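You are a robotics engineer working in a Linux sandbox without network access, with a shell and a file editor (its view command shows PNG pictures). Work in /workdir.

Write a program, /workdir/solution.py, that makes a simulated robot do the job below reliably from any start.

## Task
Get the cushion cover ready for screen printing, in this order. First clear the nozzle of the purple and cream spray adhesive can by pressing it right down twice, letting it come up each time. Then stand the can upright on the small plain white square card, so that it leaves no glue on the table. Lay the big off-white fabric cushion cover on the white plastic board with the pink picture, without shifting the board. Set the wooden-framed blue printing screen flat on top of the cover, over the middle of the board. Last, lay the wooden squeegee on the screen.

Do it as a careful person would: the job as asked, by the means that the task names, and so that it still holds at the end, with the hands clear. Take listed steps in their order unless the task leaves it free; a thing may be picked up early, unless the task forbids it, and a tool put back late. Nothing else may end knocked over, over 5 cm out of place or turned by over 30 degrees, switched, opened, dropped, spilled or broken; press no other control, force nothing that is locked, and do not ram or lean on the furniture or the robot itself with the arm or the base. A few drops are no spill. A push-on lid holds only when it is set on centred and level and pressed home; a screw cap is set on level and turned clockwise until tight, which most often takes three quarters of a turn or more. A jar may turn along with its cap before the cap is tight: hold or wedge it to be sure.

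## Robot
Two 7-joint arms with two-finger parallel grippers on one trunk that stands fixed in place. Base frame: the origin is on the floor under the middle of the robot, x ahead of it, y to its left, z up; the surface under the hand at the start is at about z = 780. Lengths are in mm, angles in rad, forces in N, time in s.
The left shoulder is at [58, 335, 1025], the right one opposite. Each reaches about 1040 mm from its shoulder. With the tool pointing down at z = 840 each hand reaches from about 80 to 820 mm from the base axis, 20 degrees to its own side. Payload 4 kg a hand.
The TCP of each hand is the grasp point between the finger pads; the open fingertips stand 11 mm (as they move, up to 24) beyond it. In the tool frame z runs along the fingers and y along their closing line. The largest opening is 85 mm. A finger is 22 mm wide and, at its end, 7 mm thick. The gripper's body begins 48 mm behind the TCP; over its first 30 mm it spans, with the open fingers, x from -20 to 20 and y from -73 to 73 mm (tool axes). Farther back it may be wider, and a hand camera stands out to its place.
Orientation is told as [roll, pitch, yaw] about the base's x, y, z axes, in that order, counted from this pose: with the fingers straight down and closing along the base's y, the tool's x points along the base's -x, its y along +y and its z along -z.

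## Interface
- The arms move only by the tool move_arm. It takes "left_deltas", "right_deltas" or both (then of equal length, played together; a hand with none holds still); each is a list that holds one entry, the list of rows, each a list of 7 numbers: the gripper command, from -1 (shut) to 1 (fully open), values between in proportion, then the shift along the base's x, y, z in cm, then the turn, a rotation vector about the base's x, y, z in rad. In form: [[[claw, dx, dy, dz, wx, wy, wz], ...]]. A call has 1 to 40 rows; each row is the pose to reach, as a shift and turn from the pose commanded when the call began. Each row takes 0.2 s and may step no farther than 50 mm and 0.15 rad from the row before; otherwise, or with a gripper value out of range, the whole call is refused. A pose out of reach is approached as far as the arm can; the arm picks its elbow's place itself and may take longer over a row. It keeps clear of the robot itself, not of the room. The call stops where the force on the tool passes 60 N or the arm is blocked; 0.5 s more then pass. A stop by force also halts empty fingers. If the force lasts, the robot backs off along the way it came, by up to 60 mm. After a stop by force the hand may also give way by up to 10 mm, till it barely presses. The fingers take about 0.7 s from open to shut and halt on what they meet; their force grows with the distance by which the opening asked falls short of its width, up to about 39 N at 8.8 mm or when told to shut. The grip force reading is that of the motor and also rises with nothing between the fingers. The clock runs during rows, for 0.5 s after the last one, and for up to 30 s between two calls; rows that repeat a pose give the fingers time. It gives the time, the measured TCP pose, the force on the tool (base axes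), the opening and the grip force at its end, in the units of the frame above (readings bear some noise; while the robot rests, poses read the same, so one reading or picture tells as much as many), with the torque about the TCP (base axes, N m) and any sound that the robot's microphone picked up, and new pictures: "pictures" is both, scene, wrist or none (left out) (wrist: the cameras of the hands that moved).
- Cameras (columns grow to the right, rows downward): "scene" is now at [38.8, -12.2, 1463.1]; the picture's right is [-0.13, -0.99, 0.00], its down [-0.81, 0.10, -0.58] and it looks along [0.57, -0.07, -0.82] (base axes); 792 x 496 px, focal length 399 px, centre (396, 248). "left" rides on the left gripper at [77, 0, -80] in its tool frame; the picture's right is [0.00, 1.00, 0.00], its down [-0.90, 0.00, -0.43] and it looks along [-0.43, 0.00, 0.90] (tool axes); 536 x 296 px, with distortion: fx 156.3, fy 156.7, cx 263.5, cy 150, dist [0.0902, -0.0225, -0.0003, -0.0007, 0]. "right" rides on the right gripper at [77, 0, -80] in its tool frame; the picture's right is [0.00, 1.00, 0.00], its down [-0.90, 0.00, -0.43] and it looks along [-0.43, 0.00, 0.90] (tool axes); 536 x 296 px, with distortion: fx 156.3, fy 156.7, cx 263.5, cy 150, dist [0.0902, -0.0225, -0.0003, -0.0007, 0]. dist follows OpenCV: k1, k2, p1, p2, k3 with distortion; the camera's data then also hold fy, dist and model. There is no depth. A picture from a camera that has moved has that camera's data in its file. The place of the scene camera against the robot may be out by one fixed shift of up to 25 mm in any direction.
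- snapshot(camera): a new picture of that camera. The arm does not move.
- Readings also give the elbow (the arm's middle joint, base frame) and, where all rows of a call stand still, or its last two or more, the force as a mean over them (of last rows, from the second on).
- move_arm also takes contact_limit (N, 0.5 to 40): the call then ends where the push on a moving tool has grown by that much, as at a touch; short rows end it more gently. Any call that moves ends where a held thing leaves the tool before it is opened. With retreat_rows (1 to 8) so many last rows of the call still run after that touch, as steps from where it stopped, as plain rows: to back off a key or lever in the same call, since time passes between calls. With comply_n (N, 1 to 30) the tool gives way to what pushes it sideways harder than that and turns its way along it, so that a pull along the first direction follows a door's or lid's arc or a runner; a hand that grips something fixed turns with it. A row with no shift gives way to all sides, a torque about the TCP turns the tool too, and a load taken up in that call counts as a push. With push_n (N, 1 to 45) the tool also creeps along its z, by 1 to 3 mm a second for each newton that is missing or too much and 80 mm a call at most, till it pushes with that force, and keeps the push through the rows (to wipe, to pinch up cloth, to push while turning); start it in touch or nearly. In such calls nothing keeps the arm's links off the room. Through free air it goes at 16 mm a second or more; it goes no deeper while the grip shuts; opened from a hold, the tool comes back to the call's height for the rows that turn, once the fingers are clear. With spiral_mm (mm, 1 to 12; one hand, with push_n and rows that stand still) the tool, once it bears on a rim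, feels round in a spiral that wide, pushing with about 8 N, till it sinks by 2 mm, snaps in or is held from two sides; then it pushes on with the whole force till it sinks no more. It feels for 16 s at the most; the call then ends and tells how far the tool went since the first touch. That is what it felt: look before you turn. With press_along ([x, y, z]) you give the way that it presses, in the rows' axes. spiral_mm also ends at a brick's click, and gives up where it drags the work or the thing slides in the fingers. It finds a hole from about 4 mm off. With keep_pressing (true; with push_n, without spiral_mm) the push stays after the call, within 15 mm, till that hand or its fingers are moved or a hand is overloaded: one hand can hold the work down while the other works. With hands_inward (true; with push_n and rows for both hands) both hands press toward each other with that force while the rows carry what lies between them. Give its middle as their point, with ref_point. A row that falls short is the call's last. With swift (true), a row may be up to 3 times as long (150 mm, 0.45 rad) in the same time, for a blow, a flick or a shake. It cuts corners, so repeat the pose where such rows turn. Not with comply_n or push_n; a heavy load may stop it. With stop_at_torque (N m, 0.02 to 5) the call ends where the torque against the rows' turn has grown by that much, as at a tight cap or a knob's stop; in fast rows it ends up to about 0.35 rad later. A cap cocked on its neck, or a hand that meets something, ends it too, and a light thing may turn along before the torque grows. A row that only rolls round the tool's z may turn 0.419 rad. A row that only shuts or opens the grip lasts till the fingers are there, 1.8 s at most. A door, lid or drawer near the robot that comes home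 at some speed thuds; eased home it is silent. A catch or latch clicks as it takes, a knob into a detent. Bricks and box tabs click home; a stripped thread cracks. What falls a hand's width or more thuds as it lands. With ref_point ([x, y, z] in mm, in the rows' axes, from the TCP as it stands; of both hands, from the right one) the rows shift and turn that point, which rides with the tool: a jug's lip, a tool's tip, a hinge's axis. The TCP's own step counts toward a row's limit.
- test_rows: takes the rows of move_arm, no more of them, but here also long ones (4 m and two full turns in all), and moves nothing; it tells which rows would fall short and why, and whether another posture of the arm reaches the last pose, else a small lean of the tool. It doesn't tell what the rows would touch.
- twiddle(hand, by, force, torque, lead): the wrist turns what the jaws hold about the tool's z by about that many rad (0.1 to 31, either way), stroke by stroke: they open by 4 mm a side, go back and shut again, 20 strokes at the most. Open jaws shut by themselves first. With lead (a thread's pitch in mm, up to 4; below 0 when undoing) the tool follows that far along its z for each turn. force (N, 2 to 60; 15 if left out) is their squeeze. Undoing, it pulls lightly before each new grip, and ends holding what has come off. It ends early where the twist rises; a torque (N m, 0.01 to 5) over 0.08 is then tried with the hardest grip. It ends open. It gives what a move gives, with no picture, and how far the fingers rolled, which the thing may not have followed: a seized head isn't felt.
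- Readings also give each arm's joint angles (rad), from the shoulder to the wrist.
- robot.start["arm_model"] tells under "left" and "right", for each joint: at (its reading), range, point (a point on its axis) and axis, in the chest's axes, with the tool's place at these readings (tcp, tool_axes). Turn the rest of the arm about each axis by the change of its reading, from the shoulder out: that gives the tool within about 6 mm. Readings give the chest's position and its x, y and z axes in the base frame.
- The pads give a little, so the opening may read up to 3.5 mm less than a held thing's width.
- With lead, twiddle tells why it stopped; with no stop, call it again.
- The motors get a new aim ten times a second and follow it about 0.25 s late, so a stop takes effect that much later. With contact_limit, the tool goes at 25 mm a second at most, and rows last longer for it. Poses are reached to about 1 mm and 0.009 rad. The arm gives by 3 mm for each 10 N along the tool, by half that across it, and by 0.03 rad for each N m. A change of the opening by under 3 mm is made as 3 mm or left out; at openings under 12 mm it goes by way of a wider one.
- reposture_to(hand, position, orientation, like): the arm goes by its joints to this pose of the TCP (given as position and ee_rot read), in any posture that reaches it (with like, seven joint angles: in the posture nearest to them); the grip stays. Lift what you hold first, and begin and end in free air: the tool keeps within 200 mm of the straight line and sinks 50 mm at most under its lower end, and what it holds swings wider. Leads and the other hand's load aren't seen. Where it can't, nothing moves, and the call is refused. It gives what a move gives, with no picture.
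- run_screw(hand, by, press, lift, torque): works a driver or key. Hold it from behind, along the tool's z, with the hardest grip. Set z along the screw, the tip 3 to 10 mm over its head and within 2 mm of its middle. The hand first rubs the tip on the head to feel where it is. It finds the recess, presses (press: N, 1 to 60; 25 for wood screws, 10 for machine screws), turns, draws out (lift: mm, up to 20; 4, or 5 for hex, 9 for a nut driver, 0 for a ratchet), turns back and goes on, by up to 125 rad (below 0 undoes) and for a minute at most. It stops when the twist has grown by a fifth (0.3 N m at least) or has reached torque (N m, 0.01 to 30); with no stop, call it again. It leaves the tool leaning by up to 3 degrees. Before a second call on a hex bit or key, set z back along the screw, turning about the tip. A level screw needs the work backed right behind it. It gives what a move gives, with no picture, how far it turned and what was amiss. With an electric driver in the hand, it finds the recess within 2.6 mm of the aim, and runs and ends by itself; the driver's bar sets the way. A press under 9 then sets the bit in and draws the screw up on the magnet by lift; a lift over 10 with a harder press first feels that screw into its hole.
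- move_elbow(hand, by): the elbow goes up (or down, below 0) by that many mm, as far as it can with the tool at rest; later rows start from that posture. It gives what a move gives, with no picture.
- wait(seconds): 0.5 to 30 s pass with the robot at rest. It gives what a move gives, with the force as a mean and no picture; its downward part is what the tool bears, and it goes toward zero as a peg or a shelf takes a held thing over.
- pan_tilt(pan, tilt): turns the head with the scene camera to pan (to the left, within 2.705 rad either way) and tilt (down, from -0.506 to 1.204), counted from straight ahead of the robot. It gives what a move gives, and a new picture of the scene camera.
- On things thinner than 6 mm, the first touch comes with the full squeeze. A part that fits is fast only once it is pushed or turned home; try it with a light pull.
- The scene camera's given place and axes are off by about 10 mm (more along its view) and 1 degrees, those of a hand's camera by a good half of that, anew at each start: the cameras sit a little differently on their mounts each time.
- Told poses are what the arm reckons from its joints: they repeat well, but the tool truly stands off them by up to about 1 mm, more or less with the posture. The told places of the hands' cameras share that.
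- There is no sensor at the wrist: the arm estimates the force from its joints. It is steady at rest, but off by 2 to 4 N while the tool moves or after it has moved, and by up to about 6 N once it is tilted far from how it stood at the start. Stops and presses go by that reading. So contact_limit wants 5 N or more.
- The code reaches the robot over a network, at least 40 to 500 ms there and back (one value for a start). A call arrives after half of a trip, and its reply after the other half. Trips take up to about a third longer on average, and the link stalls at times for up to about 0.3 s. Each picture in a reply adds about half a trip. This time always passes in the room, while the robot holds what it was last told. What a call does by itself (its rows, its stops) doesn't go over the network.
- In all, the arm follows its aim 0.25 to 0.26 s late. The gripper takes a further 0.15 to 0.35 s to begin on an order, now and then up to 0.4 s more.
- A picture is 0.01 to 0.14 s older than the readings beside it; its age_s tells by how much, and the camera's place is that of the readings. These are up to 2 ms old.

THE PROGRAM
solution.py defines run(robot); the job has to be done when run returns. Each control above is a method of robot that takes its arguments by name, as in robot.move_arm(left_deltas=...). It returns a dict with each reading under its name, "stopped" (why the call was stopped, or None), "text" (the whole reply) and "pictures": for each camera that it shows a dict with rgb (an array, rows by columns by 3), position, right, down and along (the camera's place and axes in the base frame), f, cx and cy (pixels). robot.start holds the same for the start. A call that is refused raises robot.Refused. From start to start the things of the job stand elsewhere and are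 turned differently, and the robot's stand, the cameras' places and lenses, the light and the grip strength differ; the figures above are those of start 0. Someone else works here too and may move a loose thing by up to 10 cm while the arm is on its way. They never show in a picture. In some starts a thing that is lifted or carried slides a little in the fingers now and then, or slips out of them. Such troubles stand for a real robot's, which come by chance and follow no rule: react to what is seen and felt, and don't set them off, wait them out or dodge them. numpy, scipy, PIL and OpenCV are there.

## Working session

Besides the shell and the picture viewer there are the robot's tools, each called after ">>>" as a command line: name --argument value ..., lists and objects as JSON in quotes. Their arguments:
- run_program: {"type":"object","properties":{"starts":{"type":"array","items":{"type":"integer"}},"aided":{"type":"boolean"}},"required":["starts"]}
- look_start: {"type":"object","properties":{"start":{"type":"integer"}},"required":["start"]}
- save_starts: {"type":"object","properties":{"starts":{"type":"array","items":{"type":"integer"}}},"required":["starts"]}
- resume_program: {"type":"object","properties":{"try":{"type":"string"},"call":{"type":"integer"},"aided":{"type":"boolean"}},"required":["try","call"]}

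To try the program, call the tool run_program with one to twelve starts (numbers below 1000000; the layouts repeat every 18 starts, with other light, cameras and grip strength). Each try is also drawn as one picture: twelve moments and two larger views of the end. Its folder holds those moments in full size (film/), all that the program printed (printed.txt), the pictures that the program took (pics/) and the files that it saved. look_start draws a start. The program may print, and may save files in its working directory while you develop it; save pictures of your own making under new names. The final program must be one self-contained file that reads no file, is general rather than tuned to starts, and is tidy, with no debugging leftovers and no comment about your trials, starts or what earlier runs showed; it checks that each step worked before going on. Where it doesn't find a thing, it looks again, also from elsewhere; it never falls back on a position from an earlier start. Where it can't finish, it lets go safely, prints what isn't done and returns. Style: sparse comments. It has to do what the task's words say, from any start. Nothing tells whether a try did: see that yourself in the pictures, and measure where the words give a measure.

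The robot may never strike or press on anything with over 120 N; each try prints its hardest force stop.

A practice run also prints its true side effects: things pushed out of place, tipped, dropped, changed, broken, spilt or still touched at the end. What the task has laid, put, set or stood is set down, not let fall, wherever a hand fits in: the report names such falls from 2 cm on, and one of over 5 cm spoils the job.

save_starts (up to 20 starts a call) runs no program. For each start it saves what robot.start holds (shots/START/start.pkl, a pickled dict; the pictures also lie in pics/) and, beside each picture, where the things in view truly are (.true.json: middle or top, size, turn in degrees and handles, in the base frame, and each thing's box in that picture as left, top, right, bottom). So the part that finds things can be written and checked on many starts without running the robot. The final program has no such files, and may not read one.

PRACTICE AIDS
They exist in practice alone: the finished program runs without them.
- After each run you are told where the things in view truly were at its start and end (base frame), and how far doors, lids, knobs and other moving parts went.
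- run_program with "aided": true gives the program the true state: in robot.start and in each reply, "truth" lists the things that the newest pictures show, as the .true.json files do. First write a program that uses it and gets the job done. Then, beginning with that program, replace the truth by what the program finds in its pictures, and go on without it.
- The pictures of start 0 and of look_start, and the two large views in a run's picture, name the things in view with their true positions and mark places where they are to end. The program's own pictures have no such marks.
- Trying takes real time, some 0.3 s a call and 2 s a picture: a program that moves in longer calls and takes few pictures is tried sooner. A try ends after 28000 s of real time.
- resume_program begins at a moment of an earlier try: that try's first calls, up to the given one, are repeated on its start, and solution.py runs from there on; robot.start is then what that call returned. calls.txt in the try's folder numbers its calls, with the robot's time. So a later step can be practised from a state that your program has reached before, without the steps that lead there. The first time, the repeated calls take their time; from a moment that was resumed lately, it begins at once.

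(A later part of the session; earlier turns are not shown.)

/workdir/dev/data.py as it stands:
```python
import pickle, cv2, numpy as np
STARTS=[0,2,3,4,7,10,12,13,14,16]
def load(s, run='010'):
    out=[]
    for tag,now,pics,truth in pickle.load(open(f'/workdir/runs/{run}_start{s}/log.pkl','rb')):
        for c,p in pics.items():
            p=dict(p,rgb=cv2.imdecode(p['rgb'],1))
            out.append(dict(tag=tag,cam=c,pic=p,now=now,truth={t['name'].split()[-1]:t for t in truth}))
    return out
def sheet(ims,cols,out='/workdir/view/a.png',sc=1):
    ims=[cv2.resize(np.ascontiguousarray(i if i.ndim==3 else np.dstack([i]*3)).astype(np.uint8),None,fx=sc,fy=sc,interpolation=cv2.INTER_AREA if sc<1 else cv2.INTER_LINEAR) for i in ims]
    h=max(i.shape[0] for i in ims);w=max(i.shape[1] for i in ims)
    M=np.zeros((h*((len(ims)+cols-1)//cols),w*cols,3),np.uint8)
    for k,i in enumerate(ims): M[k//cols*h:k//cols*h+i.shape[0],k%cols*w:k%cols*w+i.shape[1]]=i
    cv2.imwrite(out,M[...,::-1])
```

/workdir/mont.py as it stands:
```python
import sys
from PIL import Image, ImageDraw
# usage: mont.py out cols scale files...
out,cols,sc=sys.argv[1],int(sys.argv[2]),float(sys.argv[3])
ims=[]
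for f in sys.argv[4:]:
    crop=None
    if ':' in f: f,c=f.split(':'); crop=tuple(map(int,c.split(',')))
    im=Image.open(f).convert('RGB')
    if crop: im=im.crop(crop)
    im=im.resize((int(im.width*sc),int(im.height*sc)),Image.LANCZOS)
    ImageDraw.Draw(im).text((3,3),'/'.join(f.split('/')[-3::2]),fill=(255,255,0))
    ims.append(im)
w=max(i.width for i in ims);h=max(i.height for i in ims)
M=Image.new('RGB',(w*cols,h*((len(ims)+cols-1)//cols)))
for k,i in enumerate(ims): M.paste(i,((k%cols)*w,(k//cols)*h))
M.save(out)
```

```bash
cd /workdir && cat src/i_cover.py; cat dev/dbg.py; tail -60 runs/016_start226/trace.txt | cut -c1-260
```

```text
# ---------------------------------------------------------------- the cover

# A pinch has one finger on the cloth at `point`, the other `jaw` farther `out`, beyond the edge.
Pinch = namedtuple("Pinch", "hand point out jaw twist lean")
DRAG_HEIGHT, PINCH_DEPTH, CLOTH = 45.0, 45.0, 0.6


def leading_edge(eyes):
    """The outward normal of the cover's edge that faces the board, and the cover's depth and width from there."""
    cover = eyes["cover"]
    k = max(range(4), key=lambda k: way(cover.yaw + k * np.pi / 2) @ (eyes["board"].centre - cover.centre))
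    return way(cover.yaw + k * np.pi / 2), SIZE["cover"][k % 2], SIZE["cover"][1 - k % 2]


def cover_shift(eyes, slack=8.0):
    """The shift that lays the cover over the board but clear of the robot, sparing `slack` of sideways travel."""
    side, shift = cross(UP, leading_edge(eyes)[0]), eyes["board"].centre - eyes["cover"].centre
    shift = shift - np.clip(shift @ side, -slack, slack) * side
    nearest = (outline(*eyes["cover"], SIZE["cover"]) + shift)[:, 0].min()
    return shift + [np.clip(FRONT - nearest, 0, 45 - slack), 0, 0]


def cover_sweep(eyes):
    corners = outline(*eyes["cover"], SIZE["cover"])
    return np.vstack([corners, corners + cover_shift(eyes)])


def cover_on_board(eyes):
    return norm(eyes["cover"].centre - eyes["board"].centre) < 55


def board_moved(eyes):
    """Whether the newest pictures show the board, not yet under the cover, in another place."""
    old = eyes["board"]
    if apart(outline(*old, SIZE["board"]), outline(*eyes["cover"], SIZE["cover"])) < -30 or not eyes.spot("board"):
        return False
    return norm(eyes["board"].centre - old.centre) > 12


def room_beyond(eyes, edge, out):
    """How far beyond the cloth's edge the outer finger comes down, beside the board if it can, and the cost."""
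    for beyond, cost in ((24, 0), (14, 0.3), (6, 1)):
        finger = edge + (beyond + 4) * out + np.outer((-11, 11), cross(UP, out))
        if not inside(finger, eyes["board"], SIZE["board"], 5).any():
            return beyond, cost
    return 14, 6


def pinch_places(eyes, end):
    """Places at and near one end of the leading edge: point, outward direction, opening and cost."""
    cover, (lead, depth, width) = eyes["cover"], leading_edge(eyes)
    side = end * cross(UP, lead)
    for inset in (0, 70, 110, 150, 190):
        offset = depth / 2 * lead + (width / 2 - inset) * side
        local = sharpen(eyes.views, "cover", cover, near=cover.centre + offset)
        turn = rz(local.yaw - cover.yaw)
        edge = local.centre + turn @ offset
        for slant, cost in ((0, 0), (1, 0.3), (-1, 0.3)) if inset else ((1, 0),):
            out = turn @ unit(lead + slant * side)
            beyond, extra = room_beyond(eyes, edge, out)
            yield edge - PINCH_DEPTH * out, out, PINCH_DEPTH + beyond, cost + extra + inset / 35


def tip_pose(point, R, height, jaw=0.0):
    """The pose with the fingertips' lowest corner that high over a point."""
    tip = at(point, TABLE + height + 11 * abs(R[2, 0]) + (jaw / 2 + 7) * abs(R[2, 1]))
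    return tip - tip_length(jaw) * R[:, 2], R


def pinch_pose(pinch, jaw, height):
    return tip_pose(pinch.point + jaw / 2 * pinch.out, tool(pinch.twist, pinch.lean), height, jaw)


def drag_pose(pinch, swing, course, s, height=DRAG_HEIGHT):
    """A fraction s along the course, the hand swinging over from its lean at the pinch."""
    first = pinch.lean * cross(way(pinch.twist), UP)
    return tip_pose(pinch.point + course(s), rotation(first + s * (swing - first)) @ tool(pinch.twist), height)


def courses(eyes, share):
    """Ways for a share of the cover's shift, with costs; the sideways part comes early, so the cloth trails straight."""
    lead, corners = leading_edge(eyes)[0], outline(*eyes["cover"], SIZE["cover"])
    slacks, ramps = ((8, 0), (22, 1), (36, 3.5)), ((0.55, 0), (0.25, 1), (1.0, 1.5))
    for (slack, cost), (within, extra) in itertools.product(slacks, ramps):
        def course(s, shift=share * cover_shift(eyes, slack), within=within):
            ahead = (shift @ lead) * lead
            return s * ahead + min(1.0, s / within) * (shift - ahead)

        room = min(distance_to(corners + course(s), eyes["can"].centre) for s in np.linspace(0, 1, 21)) - CAN_RADIUS
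        yield course, cost + extra + max(0.0, 15 - room) / 2


def pinches(arms, hand, places):
    """The better ways for a hand to pinch at these places, with costs."""
    found = []
    for point, out, jaw, cost in places:
        options = [Pinch(hand, point, out, jaw, heading(out) + flip, lean)
                   for flip in (-np.pi / 2, np.pi / 2) for lean in np.arange(-6, 7) * 0.18]
        rated = [(cost + 1.5 * abs(p.lean), effort(hand, [pinch_pose(p, jaw, z) for z in (HOVER, 2)], jaw, arms.obstacles)[0], p)
                 for p in options]
        found += sorted((r for r in rated if r[1] < np.inf), key=lambda r: r[0] + r[1])[:3]
    return sorted(found, key=lambda r: r[0] + r[1])[:12]


def drags(arms, options, course):
    """For each pinch, the better swings of the hand: cost, pinch, swing and the arm's spheres along the course."""
    swings = [np.zeros(3)] + [lean * way(k * np.pi / 6) for lean in np.arange(1, 8) * 0.17 for k in range(12)]
    found = []
    for cost, _, pinch in options:
        ends = [(1.5 * norm(swing) + effort(pinch.hand, [drag_pose(pinch, swing, course, 1, 8)], 30, arms.obstacles)[0], k)
                for k, swing in enumerate(swings)]
        for end, k in sorted(ends)[:14]:
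            if end < np.inf:
                poses = [pinch_pose(pinch, pinch.jaw, HOVER), pinch_pose(pinch, pinch.jaw, 2)]
                poses += [drag_pose(pinch, swings[k], course, s) for s in np.linspace(0, 1, 7)[1:]]
                poses += [drag_pose(pinch, swings[k], course, 1, z) for z in (8, 80)]
                worst, bodies = effort(pinch.hand, poses, 30, arms.obstacles)
                if worst < np.inf and turns_smoothly(pinch.hand, poses):
                    found.append((cost + 1.5 * norm(swings[k]) + worst, pinch, swings[k], bodies))
    return found


def plan_drag(arms, eyes):
    """A pinch and a swing for each hand, and the course: the whole way if the hands reach, else a part."""
    places = {end: list(pinch_places(eyes, end)) for end in (1, -1)}
    options = {(hand, end): pinches(arms, hand, places[end]) for hand in HANDS for end in places}
    best = (np.inf, None, None)
    ways = [(course, cost + extra) for share, extra in ((1, 0), (0.65, 25), (0.35, 50)) for course, cost in courses(eyes, share)]
    for course, cost in sorted(ways, key=lambda c: c[1]):
        for end in places:
            mine = [options[hand, end * SIDE[hand]] for hand in HANDS]
            if not all(mine) or cost + sum(o[0][0] + o[0][1] for o in mine) >= best[0]:
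                continue
            pairs = sorted(itertools.product(*(drags(arms, o, course) for o in mine)), key=lambda p: p[0][0] + p[1][0])
            for left, right in pairs[:1500]:
                total = cost + left[0] + right[0]
                if total >= best[0]:
                    break
                room = min(gap(a, b) for a, b in zip(left[3][::-1], right[3][::-1]))
                total += max(0.0, 45 - room) / 10
                if room > 18 and total < best[0]:
                    best = (total, {"left": left[1:3], "right": right[1:3]}, course)
    if best[1] is None:
        raise Stuck("the hands cannot draw the cover to the board")
    return best[1:]


def pinch_up(arms, plan):
    """Shuts both hands on the cloth, each with its inner finger staying where it is; True if both hold it."""
    todo = {hand: pinch for hand, (pinch, _) in plan.items()}
    for push, fold in ((6.5, 1.5), (7, 1.0), (9, CLOTH)):
        arms.must({hand: (*pinch_pose(p, p.jaw, 30), p.jaw) for hand, p in todo.items()}, step=30, hold=1)
        arms.must({hand: pinch_pose(p, p.jaw, 5) for hand, p in todo.items()}, step=15, hold=1)
        shares = [1] * 3 + list(np.linspace(1, 0, 7)[1:]) + [0] * 2
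        arms.play({hand: [(*pinch_pose(p, s * p.jaw, 3.5), s * p.jaw) for s in shares] for hand, p in todo.items()},
                  push_n=push, press_along=[0, 0, -1])
        todo = {hand: p for hand, p in todo.items() if arms.width(hand) < fold}
        if not todo:
            return True
        arms.move({hand: pinch_pose(p, 0, 9) for hand, p in todo.items()}, step=15)
        arms.must({hand: [(None, None, 30.0)] * 3 + [pinch_pose(p, 30, 30)] for hand, p in todo.items()}, step=15)
    return False


def draw_cover(arms, plan, course):
    """Draws the pinched cover along its course; tells what share of it was made."""
    steps = np.linspace(0, 1, int(norm(course(1)) / 24) + 2)
    for part in [steps[:1]] + np.array_split(steps[1:], len(steps) // 6 + 1):
        poses = {hand: [drag_pose(*plan[hand], course, s) for s in part] for hand in plan}
        if not arms.move(poses, step=15 if part[0] == 0 else 45) or min(map(arms.width, plan)) < CLOTH:
            break
    return min(steps, key=lambda s: norm(drag_pose(*plan["left"], course, s)[0] - arms.pose("left")[0]))


def drop_cover(arms, plan):
    """Lowers the held edge, lets go and brushes the corners flat."""
    tips = {hand: arms.pose(hand)[0] + tip_length(0) * arms.pose(hand)[1][:, 2] for hand in plan}
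    axes = {hand: arms.pose(hand)[1] for hand in plan}
    arms.move({hand: tip_pose(tips[hand], axes[hand], 9, 20) for hand in plan}, step=13, hold=1)
    brush = {hand: tips[hand] + 35 * plan[hand][0].out * (axes[hand][2, 2] < -0.92) for hand in plan}
    arms.move({hand: [(None, None, 30.0)] * 3 + [tip_pose(brush[hand], axes[hand], z, 20) for z in (14, 80)] for hand in plan}, step=25)


def lay_cover(arms, eyes):
    for _ in range(10):
        eyes.review("cover", "screen", "squeegee")
        if board_moved(eyes) or make_room(arms, eyes):
            continue
        plan, course = plan_drag(arms, eyes)
        for hand in sorted(HANDS, key=lambda hand: -plan[hand][0].point[0]):
            arms.travel(hand, *pinch_pose(plan[hand][0], plan[hand][0].jaw, HOVER))
        if not eyes.still("cover", 10) or board_moved(eyes):
            continue
        made = draw_cover(arms, plan, course) if pinch_up(arms, plan) else 0.0
        drop_cover(arms, plan)
        arms.move({hand: [drag_pose(*plan[hand], course, s * made, 90) for s in (1, 0.75, 0.5, 0.25)] for hand in plan})
        eyes["cover"] = Thing(eyes["cover"].centre + course(made), eyes["cover"].yaw)
        eyes.review("cover")
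        if cover_on_board(eyes):
            return
    raise Stuck("the cover does not lie on the board")


# ---- development trace
import functools, time, pickle
np.set_printoptions(precision=0, suppress=True, linewidth=200)
_A = []
_log = open('trace.txt', 'w')
def _say(*x):
    print('%.0f' % _A[0].now['time_s'] if _A else '', *x, file=_log, flush=True)
def _f(x):
    if isinstance(x, Thing): return '(%.0f,%.0f,%.0f)' % (x.centre[0], x.centre[1], np.degrees(x.yaw))
    if isinstance(x, np.ndarray): return str(x) if x.size <= 3 else '.'
    if isinstance(x, (float, np.floating)): return '%.2f' % x
    if isinstance(x, dict): return '{' + ' '.join(k[0] + ':' + _f(v) for k, v in x.items()) + '}'
    if isinstance(x, (tuple, list)): return '(' + ' '.join(map(_f, x)) + ')' if len(x) < 8 else '[%d]' % len(x)
    if isinstance(x, (str, int, bool, np.bool_, type(None))): return str(x)
    return ''
def _wrap(owner, name, args=True):
    fn = owner[name] if isinstance(owner, dict) else getattr(owner, name)
    @functools.wraps(fn)
    def w(*a, **k):
        t = time.process_time()
        try: r = fn(*a, **k)
        except Exception as e:
            _say(name, 'RAISED', repr(e)[:150]); raise
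        t = time.process_time() - t
        _say(name, ' '.join(filter(None, map(_f, a))) if args else '', '->', _f(r), '%.0fs' % t if t > 2 else '')
        return r
    owner.__setitem__(name, w) if isinstance(owner, dict) else setattr(owner, name, w)
for _n in ('calibrate', 'search', 'search_can', 'plan_press', 'plan_stand', 'plan_move', 'droop', 'plan_drag', 'pinch_up', 'draw_cover', 'can_drop'):
    if _n in globals(): _wrap(globals(), _n, False)
for _o, _n in ((Eyes, 'spot'), (Arms, 'lower'), (Arms, 'reachable')): _wrap(_o, _n, _n != 'reachable')
Arms.force = lambda s, h: np.array(s.now.get(h + "_mean force") or s.now[h + "_contact_force"], float)
Arms.heard = lambda s: str(s.now.get("heard", ""))
_init, _play, _swing = Arms.__init__, Arms.play, Arms.swing
def _state(s, hands):
    return ' '.join('%s%s F%s w%.1f el%.0f' % (h[0], s.pose(h)[0], s.force(h), s.width(h), s.now[h + '_elbow'][2]) for h in hands)
def _i(s, r): _init(s, r); _A.append(s)
def _p(s, rows, **o):
    r = _play(s, rows, **o)
    _say('  play', len(next(iter(rows.values()))), _state(s, rows), 'err', *['%.0f' % norm(s.pose(h)[0] - v[-1][0]) for h, v in rows.items()], '' if r else 'STOP ' + str(s.now['stopped'] or 'short')[:70], s.heard(), 'g%.0f' % max(s.now[h + '_finger_force'] for h in rows))
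    return r
def _s(s, h, q):
    q0, t0 = s.joints(h), s.robot.wait(seconds=0.5)['time_s'] if False else s.now['time_s']
    try: _swing(s, h, q)
    except Exception as e: _say('  swing RAISED', h, forward(h, q)[1], repr(e)[:150]); raise
    _say('  swing', _state(s, [h]), 'dq%.2f' % np.abs(s.joints(h) - q).max(), 'by%.2f' % np.abs(q0 - q).max(), 'in%.1f' % (s.now['time_s'] - t0), s.heard())
Arms.__init__, Arms.play, Arms.swing = _i, _p, _s
231   play 3 l[359. 424. 805.] F[-0.  1.  0.] w27.9 el1402 err 0   g42
234   play 6 l[360. 423. 843.] F[-1. -0. -4.] w27.9 el1419 err 1   g42
234 droop  -> 0.01 
236   play 7 l[355. 309. 843.] F[-1.  2. -0.] w0.0 el1423 err 1 STOP stopped in row 7 (left hand): the held thing left the tool; the comman  g34
238   play 3 l[355. 309. 843.] F[-1.  1.  0.] w54.0 el1423 err 0   g0
240   play 5 l[354. 309. 958.] F[-1.  1. -2.] w54.0 el1444 err 1   g0
240 search  -> (0.66 (352,455,0)) 
240 spot screen -> (354,455,0) 
240 plan_move  -> ((left (0 135) 0.00 -0.20) (335,97,4)) 
244   swing l[356. 591. 922.] F[-1.  1.  1.] w54.0 el1403 dq0.03 by0.72 in4.3 
244 search  -> (0.70 (354,455,0)) 
244 spot screen -> (353,454,1) 
244 reachable  -> True 
247   play 5 l[354. 588. 842.] F[1. 0. 1.] w54.0 el1378 err 1   g0
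249   play 8 l[354. 588. 807.] F[-0.  2.  0.] w54.0 el1362 err 0   g0
249 lower left 806.85 -> True 
251   play 3 l[355. 588. 807.] F[0. 2. 1.] w27.9 el1362 err 0   g42
253   play 6 l[354. 590. 844.] F[-3.  2. -5.] w27.9 el1379 err 1   g42
253 droop  -> 0.02 
256   play 7 l[348. 469. 845.] F[-0.  0. -5.] w27.9 el1401 err 1   g42
256 droop  -> 0.02 
258   play 7 l[349. 350. 845.] F[-2.  1. -3.] w27.9 el1407 err 1   g42
258 droop  -> 0.02 
261   play 7 l[327. 232. 845.] F[-3.  1. -4.] w27.9 el1410 err 1   g42
261 droop  -> 0.02 
263   play 7 l[327. 231. 812.] F[-2.  4. -0.] w27.9 el1395 err 1   g41
263 lower left 811.85 -> True 
265   play 3 l[327. 231. 812.] F[-1. -0.  1.] w54.4 el1395 err 0   g0
267   play 5 l[327. 232. 928.] F[-0.  1. -2.] w54.4 el1433 err 1   g0
267 search  -> (-0.17 (505,419,20)) 
267 search  -> (0.67 (335,97,5)) 
267 spot screen -> (334,95,5) 
267 plan_move  -> ((left (0 10) 3.14 0.00) (334,95,140)) 
273   swing l[711. 415. 922.] F[ 0.  1. -0.] w54.4 el1266 dq0.02 by1.30 in6.0 
273 search  -> (0.51 (718,422,135)) 
273 spot squeegee -> (717,421,136) 
273 reachable  -> True 
276   play 5 l[710. 414. 842.] F[0. 0. 1.] w85.3 el1249 err 0   g0
278   play 7 l[710. 414. 807.] F[1. 1. 1.] w85.3 el1235 err 0   g0
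278 lower left 807.11 -> True 
281   play 3 l[710. 414. 807.] F[0. 1. 2.] w68.9 el1236 err 0   g41
283   play 6 l[710. 414. 845.] F[-1.  1. -3.] w68.9 el1250 err 1   g41
285   play 8 l[607. 326. 845.] F[-0.  2. -2.] w68.5 el1331 err 0   g40
287   play 8 l[504. 238. 845.] F[ 0.  2. -2.] w68.5 el1377 err 0   g39
289   play 7 l[454. 194. 848.] F[-2.  1.  0.] w31.9 el1392 err 49 STOP stopped in row 4 (left hand): the held thing left the tool; the comman  g42
290   play 7 l[454. 194. 848.] F[-1.  0.  2.] w31.9 el1392 err 34 STOP stopped in row 2 (left hand): the force on the tool changed by as much  g42
290 lower left 814.61 -> False 
292   play 3 l[454. 195. 848.] F[-2.  1.  0.] w85.3 el1392 err 1   g0
294   play 5 l[454. 194. 963.] F[-0.  0. -2.] w85.3 el1423 err 1   g0
294 search  -> (0.11 (869,309,240)) 
294 search  -> (0.30 (484,224,135)) 
294 spot squeegee -> None 
299   swing l[ 520.  451. 1150.] F[ 2.  0. -0.] w85.3 el1445 dq0.12 by0.85 in4.6 
299 search  -> (-0.19 (565,269,320)) 
299 search  -> (0.35 (496,232,140)) 
299 spot squeegee -> (492,225,138) 
299 plan_move RAISED Stuck('no hand can take the squeegee where it has to go')
299 plan_move RAISED Stuck('no hand can take the squeegee where it has to go')
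299 plan_move RAISED Stuck('no hand can take the squeegee where it has to go')
299 plan_move RAISED Stuck('no hand can take the squeegee where it has to go')
```

```bash
cd /workdir && ls runs/016_start226 runs/016_start226/film; ls runs/016_start226/pics | tail -12; tail -25 runs/016_start226/calls.txt | cut -c1-200; cat dev/last.py
```

```text
runs/016_start226:
calls.txt
film
film.png
pics
printed.txt
solution.py
trace.txt

runs/016_start226/film:
00_0s.png
01_16s.png
02_49s.png
03_61s.png
04_75s.png
05_89s.png
06_123s.png
07_162s.png
08_203s.png
09_238s.png
10_289s.png
11_300s.png
219_scene.json
219_scene.png
220_left.json
220_left.png
221_right.json
221_right.png
223_scene.json
223_scene.png
224_left.json
224_left.png
225_right.json
225_right.png
180 267.4 s snapshot
181 267.7 s snapshot
182 272.9 s reposture_to
183 273.1 s snapshot
184 273.4 s snapshot
185 273.7 s snapshot
186 274.4 s test_rows
187 276.1 s move_arm
188 278.2 s move_arm
189 280.6 s move_arm
190 280.8 s snapshot
191 282.8 s move_arm
192 285.1 s move_arm
193 287.3 s move_arm
194 289.2 s move_arm
195 290.4 s move_arm
196 292.4 s move_arm
197 294.1 s move_arm
198 294.3 s snapshot
199 294.6 s snapshot
200 294.9 s snapshot
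201 298.7 s reposture_to
202 298.9 s snapshot
203 299.1 s snapshot
204 299.4 s snapshot
import sys,glob,cv2,numpy as np
run=sys.argv[1]; ims=[]
for s in sys.argv[2:]:
    im=cv2.imread(sorted(glob.glob(f'/workdir/runs/{run}_start{s}/pics/*scene.png'))[-1])[110:470,170:620]
    im=cv2.resize(im,None,fx=1.15,fy=1.15,interpolation=cv2.INTER_CUBIC)
    cv2.putText(im,s,(5,20),0,0.7,(0,255,255),2); ims.append(im)
while len(ims)%3: ims.append(0*ims[0])
cv2.imwrite('/tmp/m.png',np.vstack([np.hstack(ims[i:i+3]) for i in range(0,len(ims),3)]))
```

```bash
cd /workdir && python mont.py /tmp/m.png 2 1.2 runs/016_start226/film/10_289s.png runs/016_start226/film/11_300s.png runs/016_start226/pics/223_scene.png runs/016_start226/pics/220_left.png; grep -h "left the tool" runs/01[1456]*/trace.txt | grep -v " w0.0" | head -20
```

```text
330   play 7 l[436.  16. 845.] F[-2.  1.  2.] w58.3 el1362 err 0 STOP stopped in row 7 (left hand): the held thing left the tool; the comman  g2
356   play 7 r[351. -63. 822.] F[-4.  0. 11.] w50.9 el1389 err 8 STOP stopped in row 7 (right hand): the held thing left the tool; the comma  g9
289   play 7 l[454. 194. 848.] F[-2.  1.  0.] w31.9 el1392 err 49 STOP stopped in row 4 (left hand): the held thing left the tool; the comman  g42
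```

View /tmp/m.png

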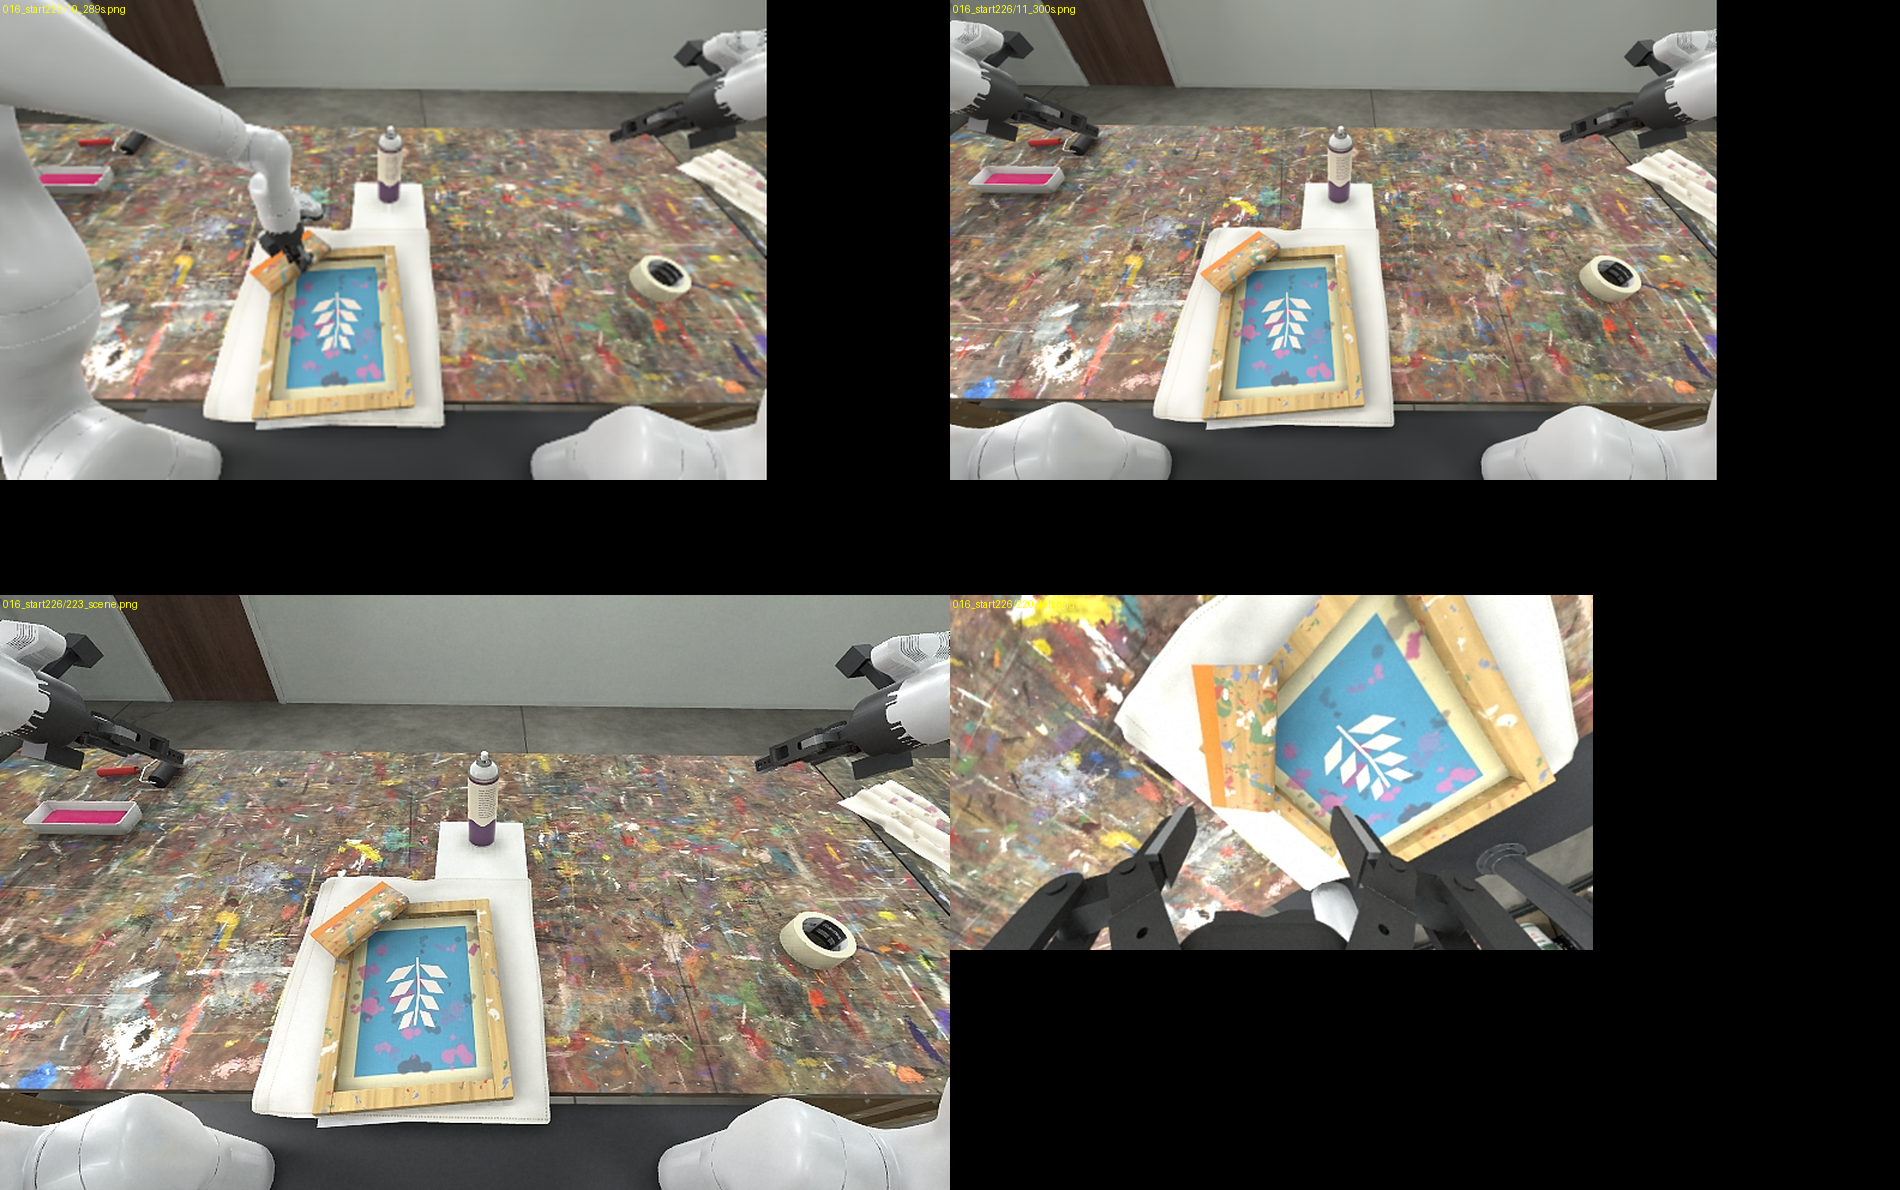

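```bash
cd /workdir && for d in runs/01[1456]_start*; do s=${d##*start}; L=$((s%18)); b=$(grep "spot board" $d/trace.txt | grep -v None | tail -1 | awk '{print $5}'); c=$(grep "spot cover" $d/trace.txt | grep -v None| tail -1 | awk '{print $5}'); c0=$(grep "spot cover" $d/trace.txt | grep -v None| head -1 | awk '{print $5}'); echo "$L ${d#runs/} board $b cover0 $c0 cover $c"; done | sort -n; cat dev/env.py; cat /tmp/p3.txt | grep -c .; grep -E "STUCK|room|mis" /tmp/p3.txt | cut -c1-220
```

```text
0 011_start0 board (445,-48,169) cover0 (483,-467,-0) cover (457,-40,-0)
0 015_start216 board (446,-48,169) cover0 (483,-468,-0) cover (456,-44,-0)
1 014_start127 board (395,49,173) cover0 (433,-368,-0) cover (413,52,-0)
1 016_start307 board (395,49,173) cover0 (433,-368,-0) cover (395,60,-3)
2 011_start2 board (345,60,5) cover0 (432,-369,-0) cover (379,-156,91)
2 014_start128 board (346,59,4) cover0 (433,-369,-0) cover (369,62,-4)
2 014_start2 board (345,59,5) cover0 (432,-368,-0) cover (362,67,-1)
2 016_start308 board (345,60,5) cover0 (433,-370,0) cover (372,64,0)
3 011_start3 board (354,-6,59) cover0 (435,-517,0) cover (369,-3,1)
3 015_start219 board (352,-7,59) cover0 (433,-518,-0) cover (357,1,-0)
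3 016_start309 board (352,-7,59) cover0 (433,-519,0) cover (373,-2,1)
4 011_start4 board (330,171,-1) cover0 (432,-318,-0) cover (352,176,0)
4 015_start220 board (331,170,-1) cover0 (433,-318,-0) cover (339,174,-0)
4 016_start220 board (332,170,-1) cover0 (433,-318,-0) cover (373,175,-0)
4 016_start310 board (329,171,-1) cover0 (432,-318,-0) cover (379,185,1)
5 011_start5 board (487,-17,177) cover0 (482,-418,-0) cover (484,-11,-1)
5 015_start221 board (487,-16,176) cover0 (483,-419,-0) cover (483,-11,-0)
6 014_start132 board (496,132,-0) cover0 (483,-317,-0) cover (489,135,-1)
7 014_start133 board (496,134,-0) cover0 (484,-316,-0) cover (484,-318,0)
7 015_start133 board (496,134,-0) cover0 (484,-316,-0) cover (491,138,1)
8 014_start134 board (481,14,2) cover0 (435,-418,0) cover (462,17,-0)
8 015_start224 board (480,14,1) cover0 (432,-417,-0) cover (477,22,1)
9 014_start135 board (528,45,-2) cover0 (482,-367,-0) cover (498,52,-2)
10 011_start10 board (336,96,4) cover0 (434,-368,-0) cover (352,103,-0)
10 015_start226 board (335,97,4) cover0 (433,-368,-0) cover (337,101,-0)
10 016_start226 board (335,97,4) cover0 (433,-368,-0) cover (371,103,-0)
10 016_start316 board (334,96,4) cover0 (432,-369,-0) cover (368,102,-1)
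11 014_start137 board (496,133,-0) cover0 (484,-316,-0) cover (481,138,-1)
12 014_start138 board (496,85,0) cover0 (484,-368,-0) cover (483,91,0)
13 011_start13 board (544,134,-0) cover0 (531,-318,-0) cover (532,138,0)
13 015_start229 board (545,133,-0) cover0 (533,-316,-0) cover (538,137,0)
14 011_start14 board (355,177,1) cover0 (433,-318,-0) cover (373,181,-0)
14 015_start230 board (356,176,0) cover0 (432,-318,-0) cover (361,183,-0)
14 016_start320 board (357,176,0) cover0 (435,-316,-0) cover (372,182,-0)
15 014_start141 board (361,-64,-0) cover0 (433,-519,-0) cover (382,-57,-0)
15 015_start231 board (360,-64,-0) cover0 (434,-518,0) cover (375,-57,-0)
15 016_start321 board (360,-63,-0) cover0 (433,-519,-0) cover (376,-57,0)
16 011_start16 board (904,122,2) cover0 (867,519,-0) cover (879,123,1)
16 014_start16 board (905,121,3) cover0 (867,519,-0) cover (880,124,3)
16 015_start232 board (902,121,3) cover0 (864,517,-0) cover (887,126,4)
16 015_start250 board (904,120,3) cover0 (867,516,-0) cover (893,110,0)
16 016_start322 board (904,120,2) cover0 (866,517,-0) cover (897,127,2)
17 014_start143 board (403,56,6) cover0 (433,-369,-0) cover (421,61,-0)
import sys,glob,time
sys.path.insert(0,'/workdir/dev')
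from data import *
for f in sorted(glob.glob('/workdir/src/[a-j]_*.py')): exec(compile(open(f).read(),f,'exec'))
np.set_printoptions(precision=1, suppress=True, linewidth=200)
class Fake:
    def __init__(s,now): s.start=now
def robot_balls(now):
    A=Arms(Fake(now)); return np.vstack([A.balls(h) for h in HANDS]+[column(h) for h in HANDS])
def views_of(D,L,tags):
    return [View(L[d['cam']],d['pic'],robot_balls(d['now'])) for d in D if d['tag'] in tags]
def lenses(): return {c:Lens(c) for c in ('scene','left','right')}
import pickle
def setup(s):
    D=load(s); L=lenses(); E=pickle.load(open('/workdir/dev/cal.pkl','rb'))[s][0]
    for k in L: L[k].error=E[k]
    return D,L
def true_of(D,tag):
    T={}
    for d in D:
        if d['tag']==tag: T.update(d['truth'])
    return T
64
0 cov(867,414) boa(906,-85) scr(932,-571) can(512,116) car(398,298) b7 22s park squ (-149,40) c0.00 | l(93,-190)j69 r(-205,-203)j69 off (-28,174) room 193 | l(-211,-203)j69 r(61,-203)j59 off (-8,0) room 205 | scr r(0, -1
1 cov(433,-464) boa(382,-8) scr(336,372) can(761,76) car(916,-409) b11 8s park scr (77,134) c0.00 | park squ (77,134) c0.00 | l(211,203)j69 r(-211,203)j69 off (8,0) room 207 | scr l(0, -135) t0.0 l0.0 mis 0
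2 cov(433,-264) boa(484,199) scr(404,606) can(895,298) car(867,68) b-5 8s park scr (0,130) c0.00 | park squ (0,155) c0.00 | l(211,203)j69 r(-211,203)j69 off (-8,0) room 116 | scr l(0, 135) t0.0 l0.0 mis 0
3 cov(433,-464) boa(374,30) scr(364,465) can(742,71) car(933,-225) b1 14s park scr (65,112) c0.00 | park squ (91,91) c0.00 | l(211,203)j69 r(-211,203)j69 off (8,0) room 225 | scr l(0, -135) t3.1 l-0.4 mis 0
4 cov(867,514) boa(818,82) scr(891,-500) can(536,-86) car(449,230) b0 7s park squ (-77,-134) c0.00 | l(93,-190)j69 r(-205,-203)j69 off (8,0) room 101 | scr r(0, -135) t0.0 l0.4 mis -15
5 cov(483,-514) boa(438,-39) scr(384,482) can(925,-54) car(844,-306) b7 8s park squ (0,180) c0.00 | l(211,203)j69 r(-211,203)j69 off (8,0) room 85 | scr l(0, -135) t0.0 l0.0 mis 0
6 cov(433,-264) boa(466,142) scr(350,614) can(809,197) car(1003,-148) b1 7s park scr (52,90) c0.00 | park squ (27,101) c0.00 | l(211,203)j69 r(-211,203)j69 off (-8,0) room 241 | scr l(0, 135) t3.1 l0.0 mis 0
7 cov(433,-514) boa(419,-83) scr(373,510) can(825,74) car(930,-270) b10 15s park squ (33,125) c0.00 | l(211,203)j69 r(-211,203)j69 off (8,0) room 222 | scr l(0, -135) t3.1 l0.0 mis -15
8 cov(767,514) boa(828,89) scr(755,-453) can(406,59) car(311,467) b-2 14s park squ (-125,33) c0.00 | l(-211,-203)j69 r(61,-203)j69 off (-8,0) room 180 | scr r(0, -135) t0.0 l0.6 mis 0
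9 cov(533,-314) boa(488,150) scr(560,654) can(844,167) car(983,-201) b-9 12s park scr (27,47) c0.00 | park squ (65,112) c0.00 | l(211,203)j69 r(-211,203)j69 off (8,0) room 161 | scr l(0, 135) t0.0 l0.0 mis 0
10 cov(483,-364) boa(511,66) scr(377,492) can(860,145) car(961,-144) b1 16s park scr (77,134) c0.01 | park squ (33,125) c0.00 | l(211,203)j69 r(-211,203)j69 off (-8,0) room 183 | scr l(0, -135) t3.1 l-0.4 mis 0
11 cov(433,-414) boa(347,26) scr(390,430) can(910,128) car(832,-243) b4 12s park scr (40,149) c0.00 | park squ (101,27) c0.00 | l(211,203)j69 r(-211,203)j69 off (26,0) room 99 | scr l(0, -135) t0.0 l0.0 mis 0
12 cov(817,564) boa(918,54) scr(812,-439) can(393,248) car(339,548) b9 36s park scr (0,-30) c0.00 | park squ (-101,27) c0.00 | l(93,-190)j69 r(-205,-203)j69 off (-40,178) room 202 | l(-211,-203)j69 r(61,-203)j59 off (-8,
13 cov(483,-364) boa(508,75) scr(489,535) can(938,253) car(915,-54) b-8 9s park scr (52,90) c0.00 | park squ (91,91) c0.00 | l(211,203)j69 r(-211,203)j69 off (-8,0) room 125 | scr l(0, -135) t3.1 l0.0 mis 0
14 cov(433,-514) boa(360,-27) scr(302,497) can(734,101) car(916,-277) b-7 11s park squ (65,112) c0.00 | l(211,203)j69 r(-211,203)j69 off (12,0) room 207 | scr l(0, 135) t0.0 l0.0 mis 0
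15 cov(433,-314) boa(328,80) scr(331,618) can(837,173) car(889,-76) b1 5s park squ (53,14) c0.00 | l(211,203)j69 r(-93,190)j51 off (44,0) room 181 | scr l(0, -135) t3.1 l-0.2 mis 0
16 cov(817,514) boa(876,47) scr(909,-485) can(516,29) car(325,298) b12 9s park scr (-77,-20) c0.00 | park squ (-125,33) c0.00 | l(93,-190)j69 r(-205,-203)j69 off (-22,0) room 216 | scr r(0, -135) t0.0 l0.6 mis 0
17 cov(433,-414) boa(329,11) scr(394,498) can(759,177) car(833,-304) b-11 9s park scr (7,28) c0.00 | park squ (77,20) c0.00 | l(211,203)j69 r(-211,203)j69 off (43,0) room 124 | scr l(0, -135) t0.0 l0.0 mis 0
18 cov(583,-414) boa(558,30) scr(523,390) can(850,-41) car(989,-277) b-10 1s park scr (0,180) c0.01 | STUCK no hand can take the squeegee where it has to go
19 cov(483,-414) boa(492,50) scr(459,594) can(769,126) car(890,-87) b-1 10s park squ (109,109) c0.00 | l(211,203)j69 r(-211,203)j69 off (-8,0) room 130 | scr l(0, 135) t0.0 l0.0 mis -0
20 cov(867,464) boa(898,59) scr(994,-331) can(431,34) car(402,350) b-2 19s park scr (-127,-220) c0.00 | park squ (-91,-91) c0.00 | l(93,-190)j59 r(-205,-203)j51 off (-22,0) room 189 | scr r(0, -135) t0.0 l0.8 mis 0
21 cov(433,-464) boa(385,-64) scr(378,484) can(844,-60) car(938,-461) b1 14s park squ (52,90) c0.00 | l(211,203)j69 r(-211,203)j69 off (8,0) room 230 | scr l(0, -135) t0.0 l0.0 mis 0
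22 cov(533,-364) boa(459,36) scr(570,627) can(810,103) car(987,-342) b0 6s park scr (-28,7) c0.00 | park squ (38,38) c0.00 | l(211,203)j69 r(-211,203)j51 off (8,0) room 178 | scr l(0, 135) t3.1 l0.0 mis 0
23 cov(433,-414) boa(435,37) scr(360,499) can(764,160) car(944,-259) b-7 14s park squ (40,149) c0.00 | l(211,203)j69 r(-211,203)j69 off (-2,0) room 235 | scr l(0, -135) t3.1 l0.0 mis 0
24 cov(817,414) boa(846,-8) scr(784,-503) can(410,-57) car(393,190) b0 15s park scr (-27,-47) c0.00 | park squ (-149,40) c0.00 | l(-211,-203)j69 r(61,-203)j69 off (-8,0) room 148 | scr r(0, -135) t3.1 l1.0 mis 0
25 cov(433,-464) boa(351,-8) scr(343,413) can(731,45) car(871,-251) b6 17s park scr (77,134) c0.00 | park squ (74,74) c0.00 | l(211,203)j69 r(-211,203)j69 off (22,0) room 162 | scr l(0, -135) t3.1 l-0.2 mis 0
26 cov(433,-414) boa(373,29) scr(380,602) can(814,180) car(746,-18) b8 14s park squ (74,74) c0.00 | l(211,203)j69 r(-211,203)j69 off (8,0) room 96 | scr l(0, -135) t0.0 l0.0 mis 0
27 cov(533,-414) boa(567,16) scr(413,517) can(947,190) car(952,-188) b4 13s park scr (69,40) c0.00 | park squ (0,130) c0.00 | l(211,203)j69 r(-211,203)j69 off (-8,0) room 81 | scr l(0, -135) t3.1 l0.0 mis -15
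28 cov(817,564) boa(780,82) scr(897,-433) can(421,15) car(451,220) b-10 8s park squ (-46,-173) c0.00 | l(133,-190)j69 r(-165,-203)j69 off (8,0) room 76 | scr r(0, -135) t0.0 l0.6 mis 0
29 cov(433,-264) boa(375,224) scr(403,691) can(821,327) car(990,6) b6 14s park scr (40,69) c0.00 | park squ (65,112) c0.00 | l(211,203)j69 r(-211,203)j69 off (8,0) room 250 | scr l(0, 135) t3.1 l0.0 mis 0
30 cov(433,-514) boa(335,-73) scr(394,336) can(849,80) car(981,-155) b-11 12s park scr (40,149) c0.00 | park squ (91,91) c0.00 | l(211,203)j69 r(-211,203)j69 off (38,0) room 279 | scr l(0, -135) t0.0 l0.0 mis 0
31 cov(433,-314) boa(395,88) scr(296,675) can(824,181) car(883,-36) b-4 7s park squ (27,101) c0.00 | l(211,203)j69 r(-211,203)j69 off (8,0) room 178 | scr l(0, -135) t3.1 l0.0 mis 0
32 cov(867,514) boa(814,86) scr(965,-304) can(578,-63) car(421,318) b10 7s park scr (-90,-155) c0.00 | park squ (-77,-134) c0.00 | l(93,-190)j51 r(-205,-203)j69 off (8,0) room 125 | scr r(0, -135) t3.1 l1.0 mis 0
33 cov(483,-264) boa(415,204) scr(346,598) can(767,118) car(912,-72) b2 11s park scr (65,112) c0.00 | park squ (0,180) c0.00 | l(211,203)j69 r(-211,203)j69 off (8,0) room 153 | scr l(0, 135) t0.0 l0.0 mis 0
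34 cov(483,-414) boa(405,41) scr(408,432) can(859,-133) car(956,-283) b-3 12s park scr (40,149) c0.00 | park squ (40,149) c0.00 | l(211,203)j69 r(-211,203)j69 off (8,0) room 198 | scr l(0, -135) t3.1 l0.0 mis 0
35 cov(433,-364) boa(401,138) scr(293,523) can(896,227) car(953,-295) b17 10s park scr (144,144) c0.00 | park squ (109,109) c0.00 | l(211,203)j69 r(-211,203)j69 off (8,0) room 244 | scr l(0, 135) t3.1 l0.0 mis 0
36 cov(867,414) boa(832,-14) scr(938,-501) can(382,88) car(341,318) b-11 17s park scr (-56,-56) c0.00 | park squ (-77,-134) c0.00 | l(85,-203)j69 r(-173,-189)j51 off (8,0) room 223 | scr r(0, -135) t0.0 l0.6 mis 15
37 cov(483,-364) boa(473,56) scr(369,603) can(878,225) car(869,-18) b-5 9s park squ (0,130) c0.00 | l(211,203)j69 r(-211,203)j69 off (8,0) room 111 | scr l(0, 135) t0.0 l0.0 mis -0
38 cov(433,-314) boa(362,170) scr(305,576) can(898,298) car(807,-69) b-4 12s park scr (91,91) c0.00 | park squ (46,173) c0.00 | l(211,203)j69 r(-211,203)j69 off (10,0) room 99 | scr l(0, -135) t0.0 l0.0 mis -0
39 cov(483,-264) boa(432,206) scr(360,585) can(815,244) car(924,-133) b-7 8s park scr (127,127) c0.00 | park squ (112,65) c0.00 | l(211,203)j69 r(-211,203)j69 off (8,0) room 166 | scr l(0, -135) t0.0 l0.0 mis 0
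40 cov(867,414) boa(897,-67) scr(934,-596) can(435,-200) car(372,230) b-6 26s park squ (-149,40) c0.00 | l(53,-190)j69 r(-205,-203)j69 off (-24,168) room 218 | l(-211,-203)j69 r(61,-203)j59 off (-8,0) room 224 | scr r(-1
41 cov(433,-514) boa(451,-93) scr(341,483) can(859,67) car(955,-390) b-9 11s park squ (65,112) c0.00 | l(211,203)j69 r(-211,203)j69 off (-8,0) room 237 | scr l(0, -135) t3.1 l0.0 mis 0
42 cov(433,-514) boa(456,-67) scr(312,471) can(754,-55) car(886,-149) b-11 10s park squ (40,149) c0.00 | l(211,203)j69 r(-211,203)j69 off (-8,0) room 162 | scr l(0, -135) t0.0 l0.0 mis -0
43 cov(483,-414) boa(442,23) scr(458,570) can(879,104) car(965,-321) b8 11s park squ (40,149) c0.00 | l(211,203)j69 r(-211,203)j69 off (8,0) room 206 | scr l(0, -135) t0.0 l0.0 mis 0
44 cov(867,464) boa(860,28) scr(958,-359) can(498,-64) car(467,172) b8 38s park scr (-102,-177) c0.00 | park squ (-155,0) c0.00 | l(93,-190)j69 r(-205,-203)j69 off (6,152) room 124 | l(-211,-203)j69 r(61,-203)j59 off (6,
45 cov(433,-364) boa(355,51) scr(418,613) can(939,229) car(994,-120) b2 12s park squ (77,20) c0.00 | l(211,203)j69 r(-211,203)j59 off (18,0) room 251 | scr l(0, 135) t3.1 l0.0 mis 0
46 cov(433,-264) boa(406,142) scr(376,558) can(929,249) car(952,-200) b2 7s park scr (33,125) c0.00 | park squ (27,101) c0.00 | l(211,203)j69 r(-211,203)j69 off (8,0) room 207 | scr l(0, -135) t3.1 l-0.4 mis 0
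47 cov(433,-364) boa(356,133) scr(464,634) can(858,91) car(941,-139) b44 16s park scr (14,53) c0.00 | park squ (91,91) c0.00 | l(211,203)j69 r(-211,203)j69 off (16,0) room 232 | scr l(0, -135) t0.0 l0.0 mis 0
48 cov(867,414) boa(923,-62) scr(983,-519) can(560,-175) car(381,201) b-2 36s park squ (-125,33) c0.00 | l(53,-190)j69 r(-205,-203)j69 off (-33,166) room 210 | l(-211,-203)j69 r(61,-203)j59 off (-8,0) room 232 | scr r(0,
49 cov(483,-364) boa(497,59) scr(456,529) can(876,229) car(898,18) b-6 15s park scr (0,80) c0.00 | park squ (33,125) c0.00 | l(211,203)j69 r(-211,203)j69 off (-8,0) room 133 | scr l(0, -135) t3.1 l-0.4 mis 0
50 cov(433,-514) boa(377,-52) scr(390,421) can(791,-94) car(1010,-337) b-3 14s park scr (38,38) c0.00 | park squ (109,109) c0.00 | l(211,203)j69 r(-211,203)j69 off (8,0) room 273 | scr l(0, 135) t0.0 l0.0 mis 0
51 cov(483,-314) boa(468,158) scr(464,569) can(852,268) car(973,-292) b-11 9s park scr (-27,101) c0.00 | park squ (0,180) c0.00 | l(211,203)j69 r(-211,203)j69 off (8,0) room 215 | scr l(0, -135) t3.1 l0.0 mis 0
52 cov(817,464) boa(891,-11) scr(819,-544) can(537,-1) car(350,122) b-5 11s park squ (-105,0) c0.00 | l(-211,-203)j69 r(21,-203)j69 off (-8,0) room 210 | scr r(0, -135) t0.0 l0.6 mis 0
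53 cov(433,-464) boa(425,-12) scr(306,539) can(895,83) car(902,-208) b-9 8s park squ (40,149) c0.00 | l(211,203)j69 r(-211,203)j69 off (7,0) room 194 | scr l(0, -135) t3.1 l0.0 mis 0
54 cov(483,-314) boa(524,125) scr(417,678) can(889,-41) car(974,-246) b0 8s park squ (0,130) c0.00 | l(211,203)j69 r(-211,203)j69 off (-8,0) room 182 | scr l(0, 135) t3.1 l0.0 mis 0
55 cov(433,-364) boa(382,114) scr(368,635) can(741,152) car(955,-129) b2 8s park scr (21,21) c0.00 | park squ (65,112) c0.00 | l(211,203)j69 r(-211,203)j69 off (8,0) room 246 | scr l(0, -135) t0.0 l0.0 mis 0
56 cov(817,464) boa(800,-26) scr(884,-447) can(529,-9) car(309,322) b-18 12s park scr (-20,-77) c0.00 | park squ (-173,46) c0.00 | l(-211,-203)j69 r(21,-203)j69 off (8,0) room 224 | scr r(0, -135) t0.0 l0.6 mis 0
57 cov(433,-314) boa(455,160) scr(312,551) can(731,229) car(823,-46) b-9 19s park scr (90,155) c0.00 | park squ (46,173) c0.00 | l(211,203)j69 r(-211,203)j69 off (-8,0) room 100 | scr l(0, -135) t3.1 l0.0 mis 0
58 cov(483,-314) boa(518,105) scr(368,535) can(877,284) car(913,-200) b7 12s park scr (109,109) c0.00 | park squ (40,69) c0.00 | l(211,203)j69 r(-211,203)j69 off (-8,0) room 91 | scr l(0, 135) t0.0 l0.0 mis -0
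59 cov(483,-464) boa(523,-7) scr(459,535) can(795,125) car(926,-446) b-4 12s park squ (90,155) c0.00 | l(211,203)j69 r(-211,203)j69 off (-8,0) room 135 | scr l(0, 135) t0.0 l0.0 mis 0
60 cov(817,414) boa(880,-10) scr(899,-495) can(484,9) car(332,301) b3 11s park squ (-69,-40) c0.00 | l(-211,-203)j69 r(61,-203)j69 off (-8,0) room 208 | scr r(0, 135) t3.1 l0.8 mis 0
61 cov(483,-514) boa(405,-41) scr(503,393) can(864,-22) car(931,-509) b3 19s park scr (0,105) c0.00 | park squ (46,173) c0.00 | l(211,203)j69 r(-211,203)j69 off (8,0) room 172 | scr l(0, -135) t3.1 l0.0 mis 0
62 cov(433,-464) boa(417,-17) scr(439,553) can(789,129) car(886,-186) b-3 15s park squ (90,155) c0.00 | l(211,203)j69 r(-211,203)j69 off (8,0) room 179 | scr l(0, -135) t3.1 l0.0 mis 0
63 cov(483,-414) boa(536,0) scr(374,451) can(849,207) car(901,-209) b-6 13s park scr (109,109) c0.00 | park squ (40,69) c0.00 | l(211,203)j69 r(-211,203)j69 off (-8,0) room 97 | scr l(0, 135) t0.0 l0.0 mis -0
```

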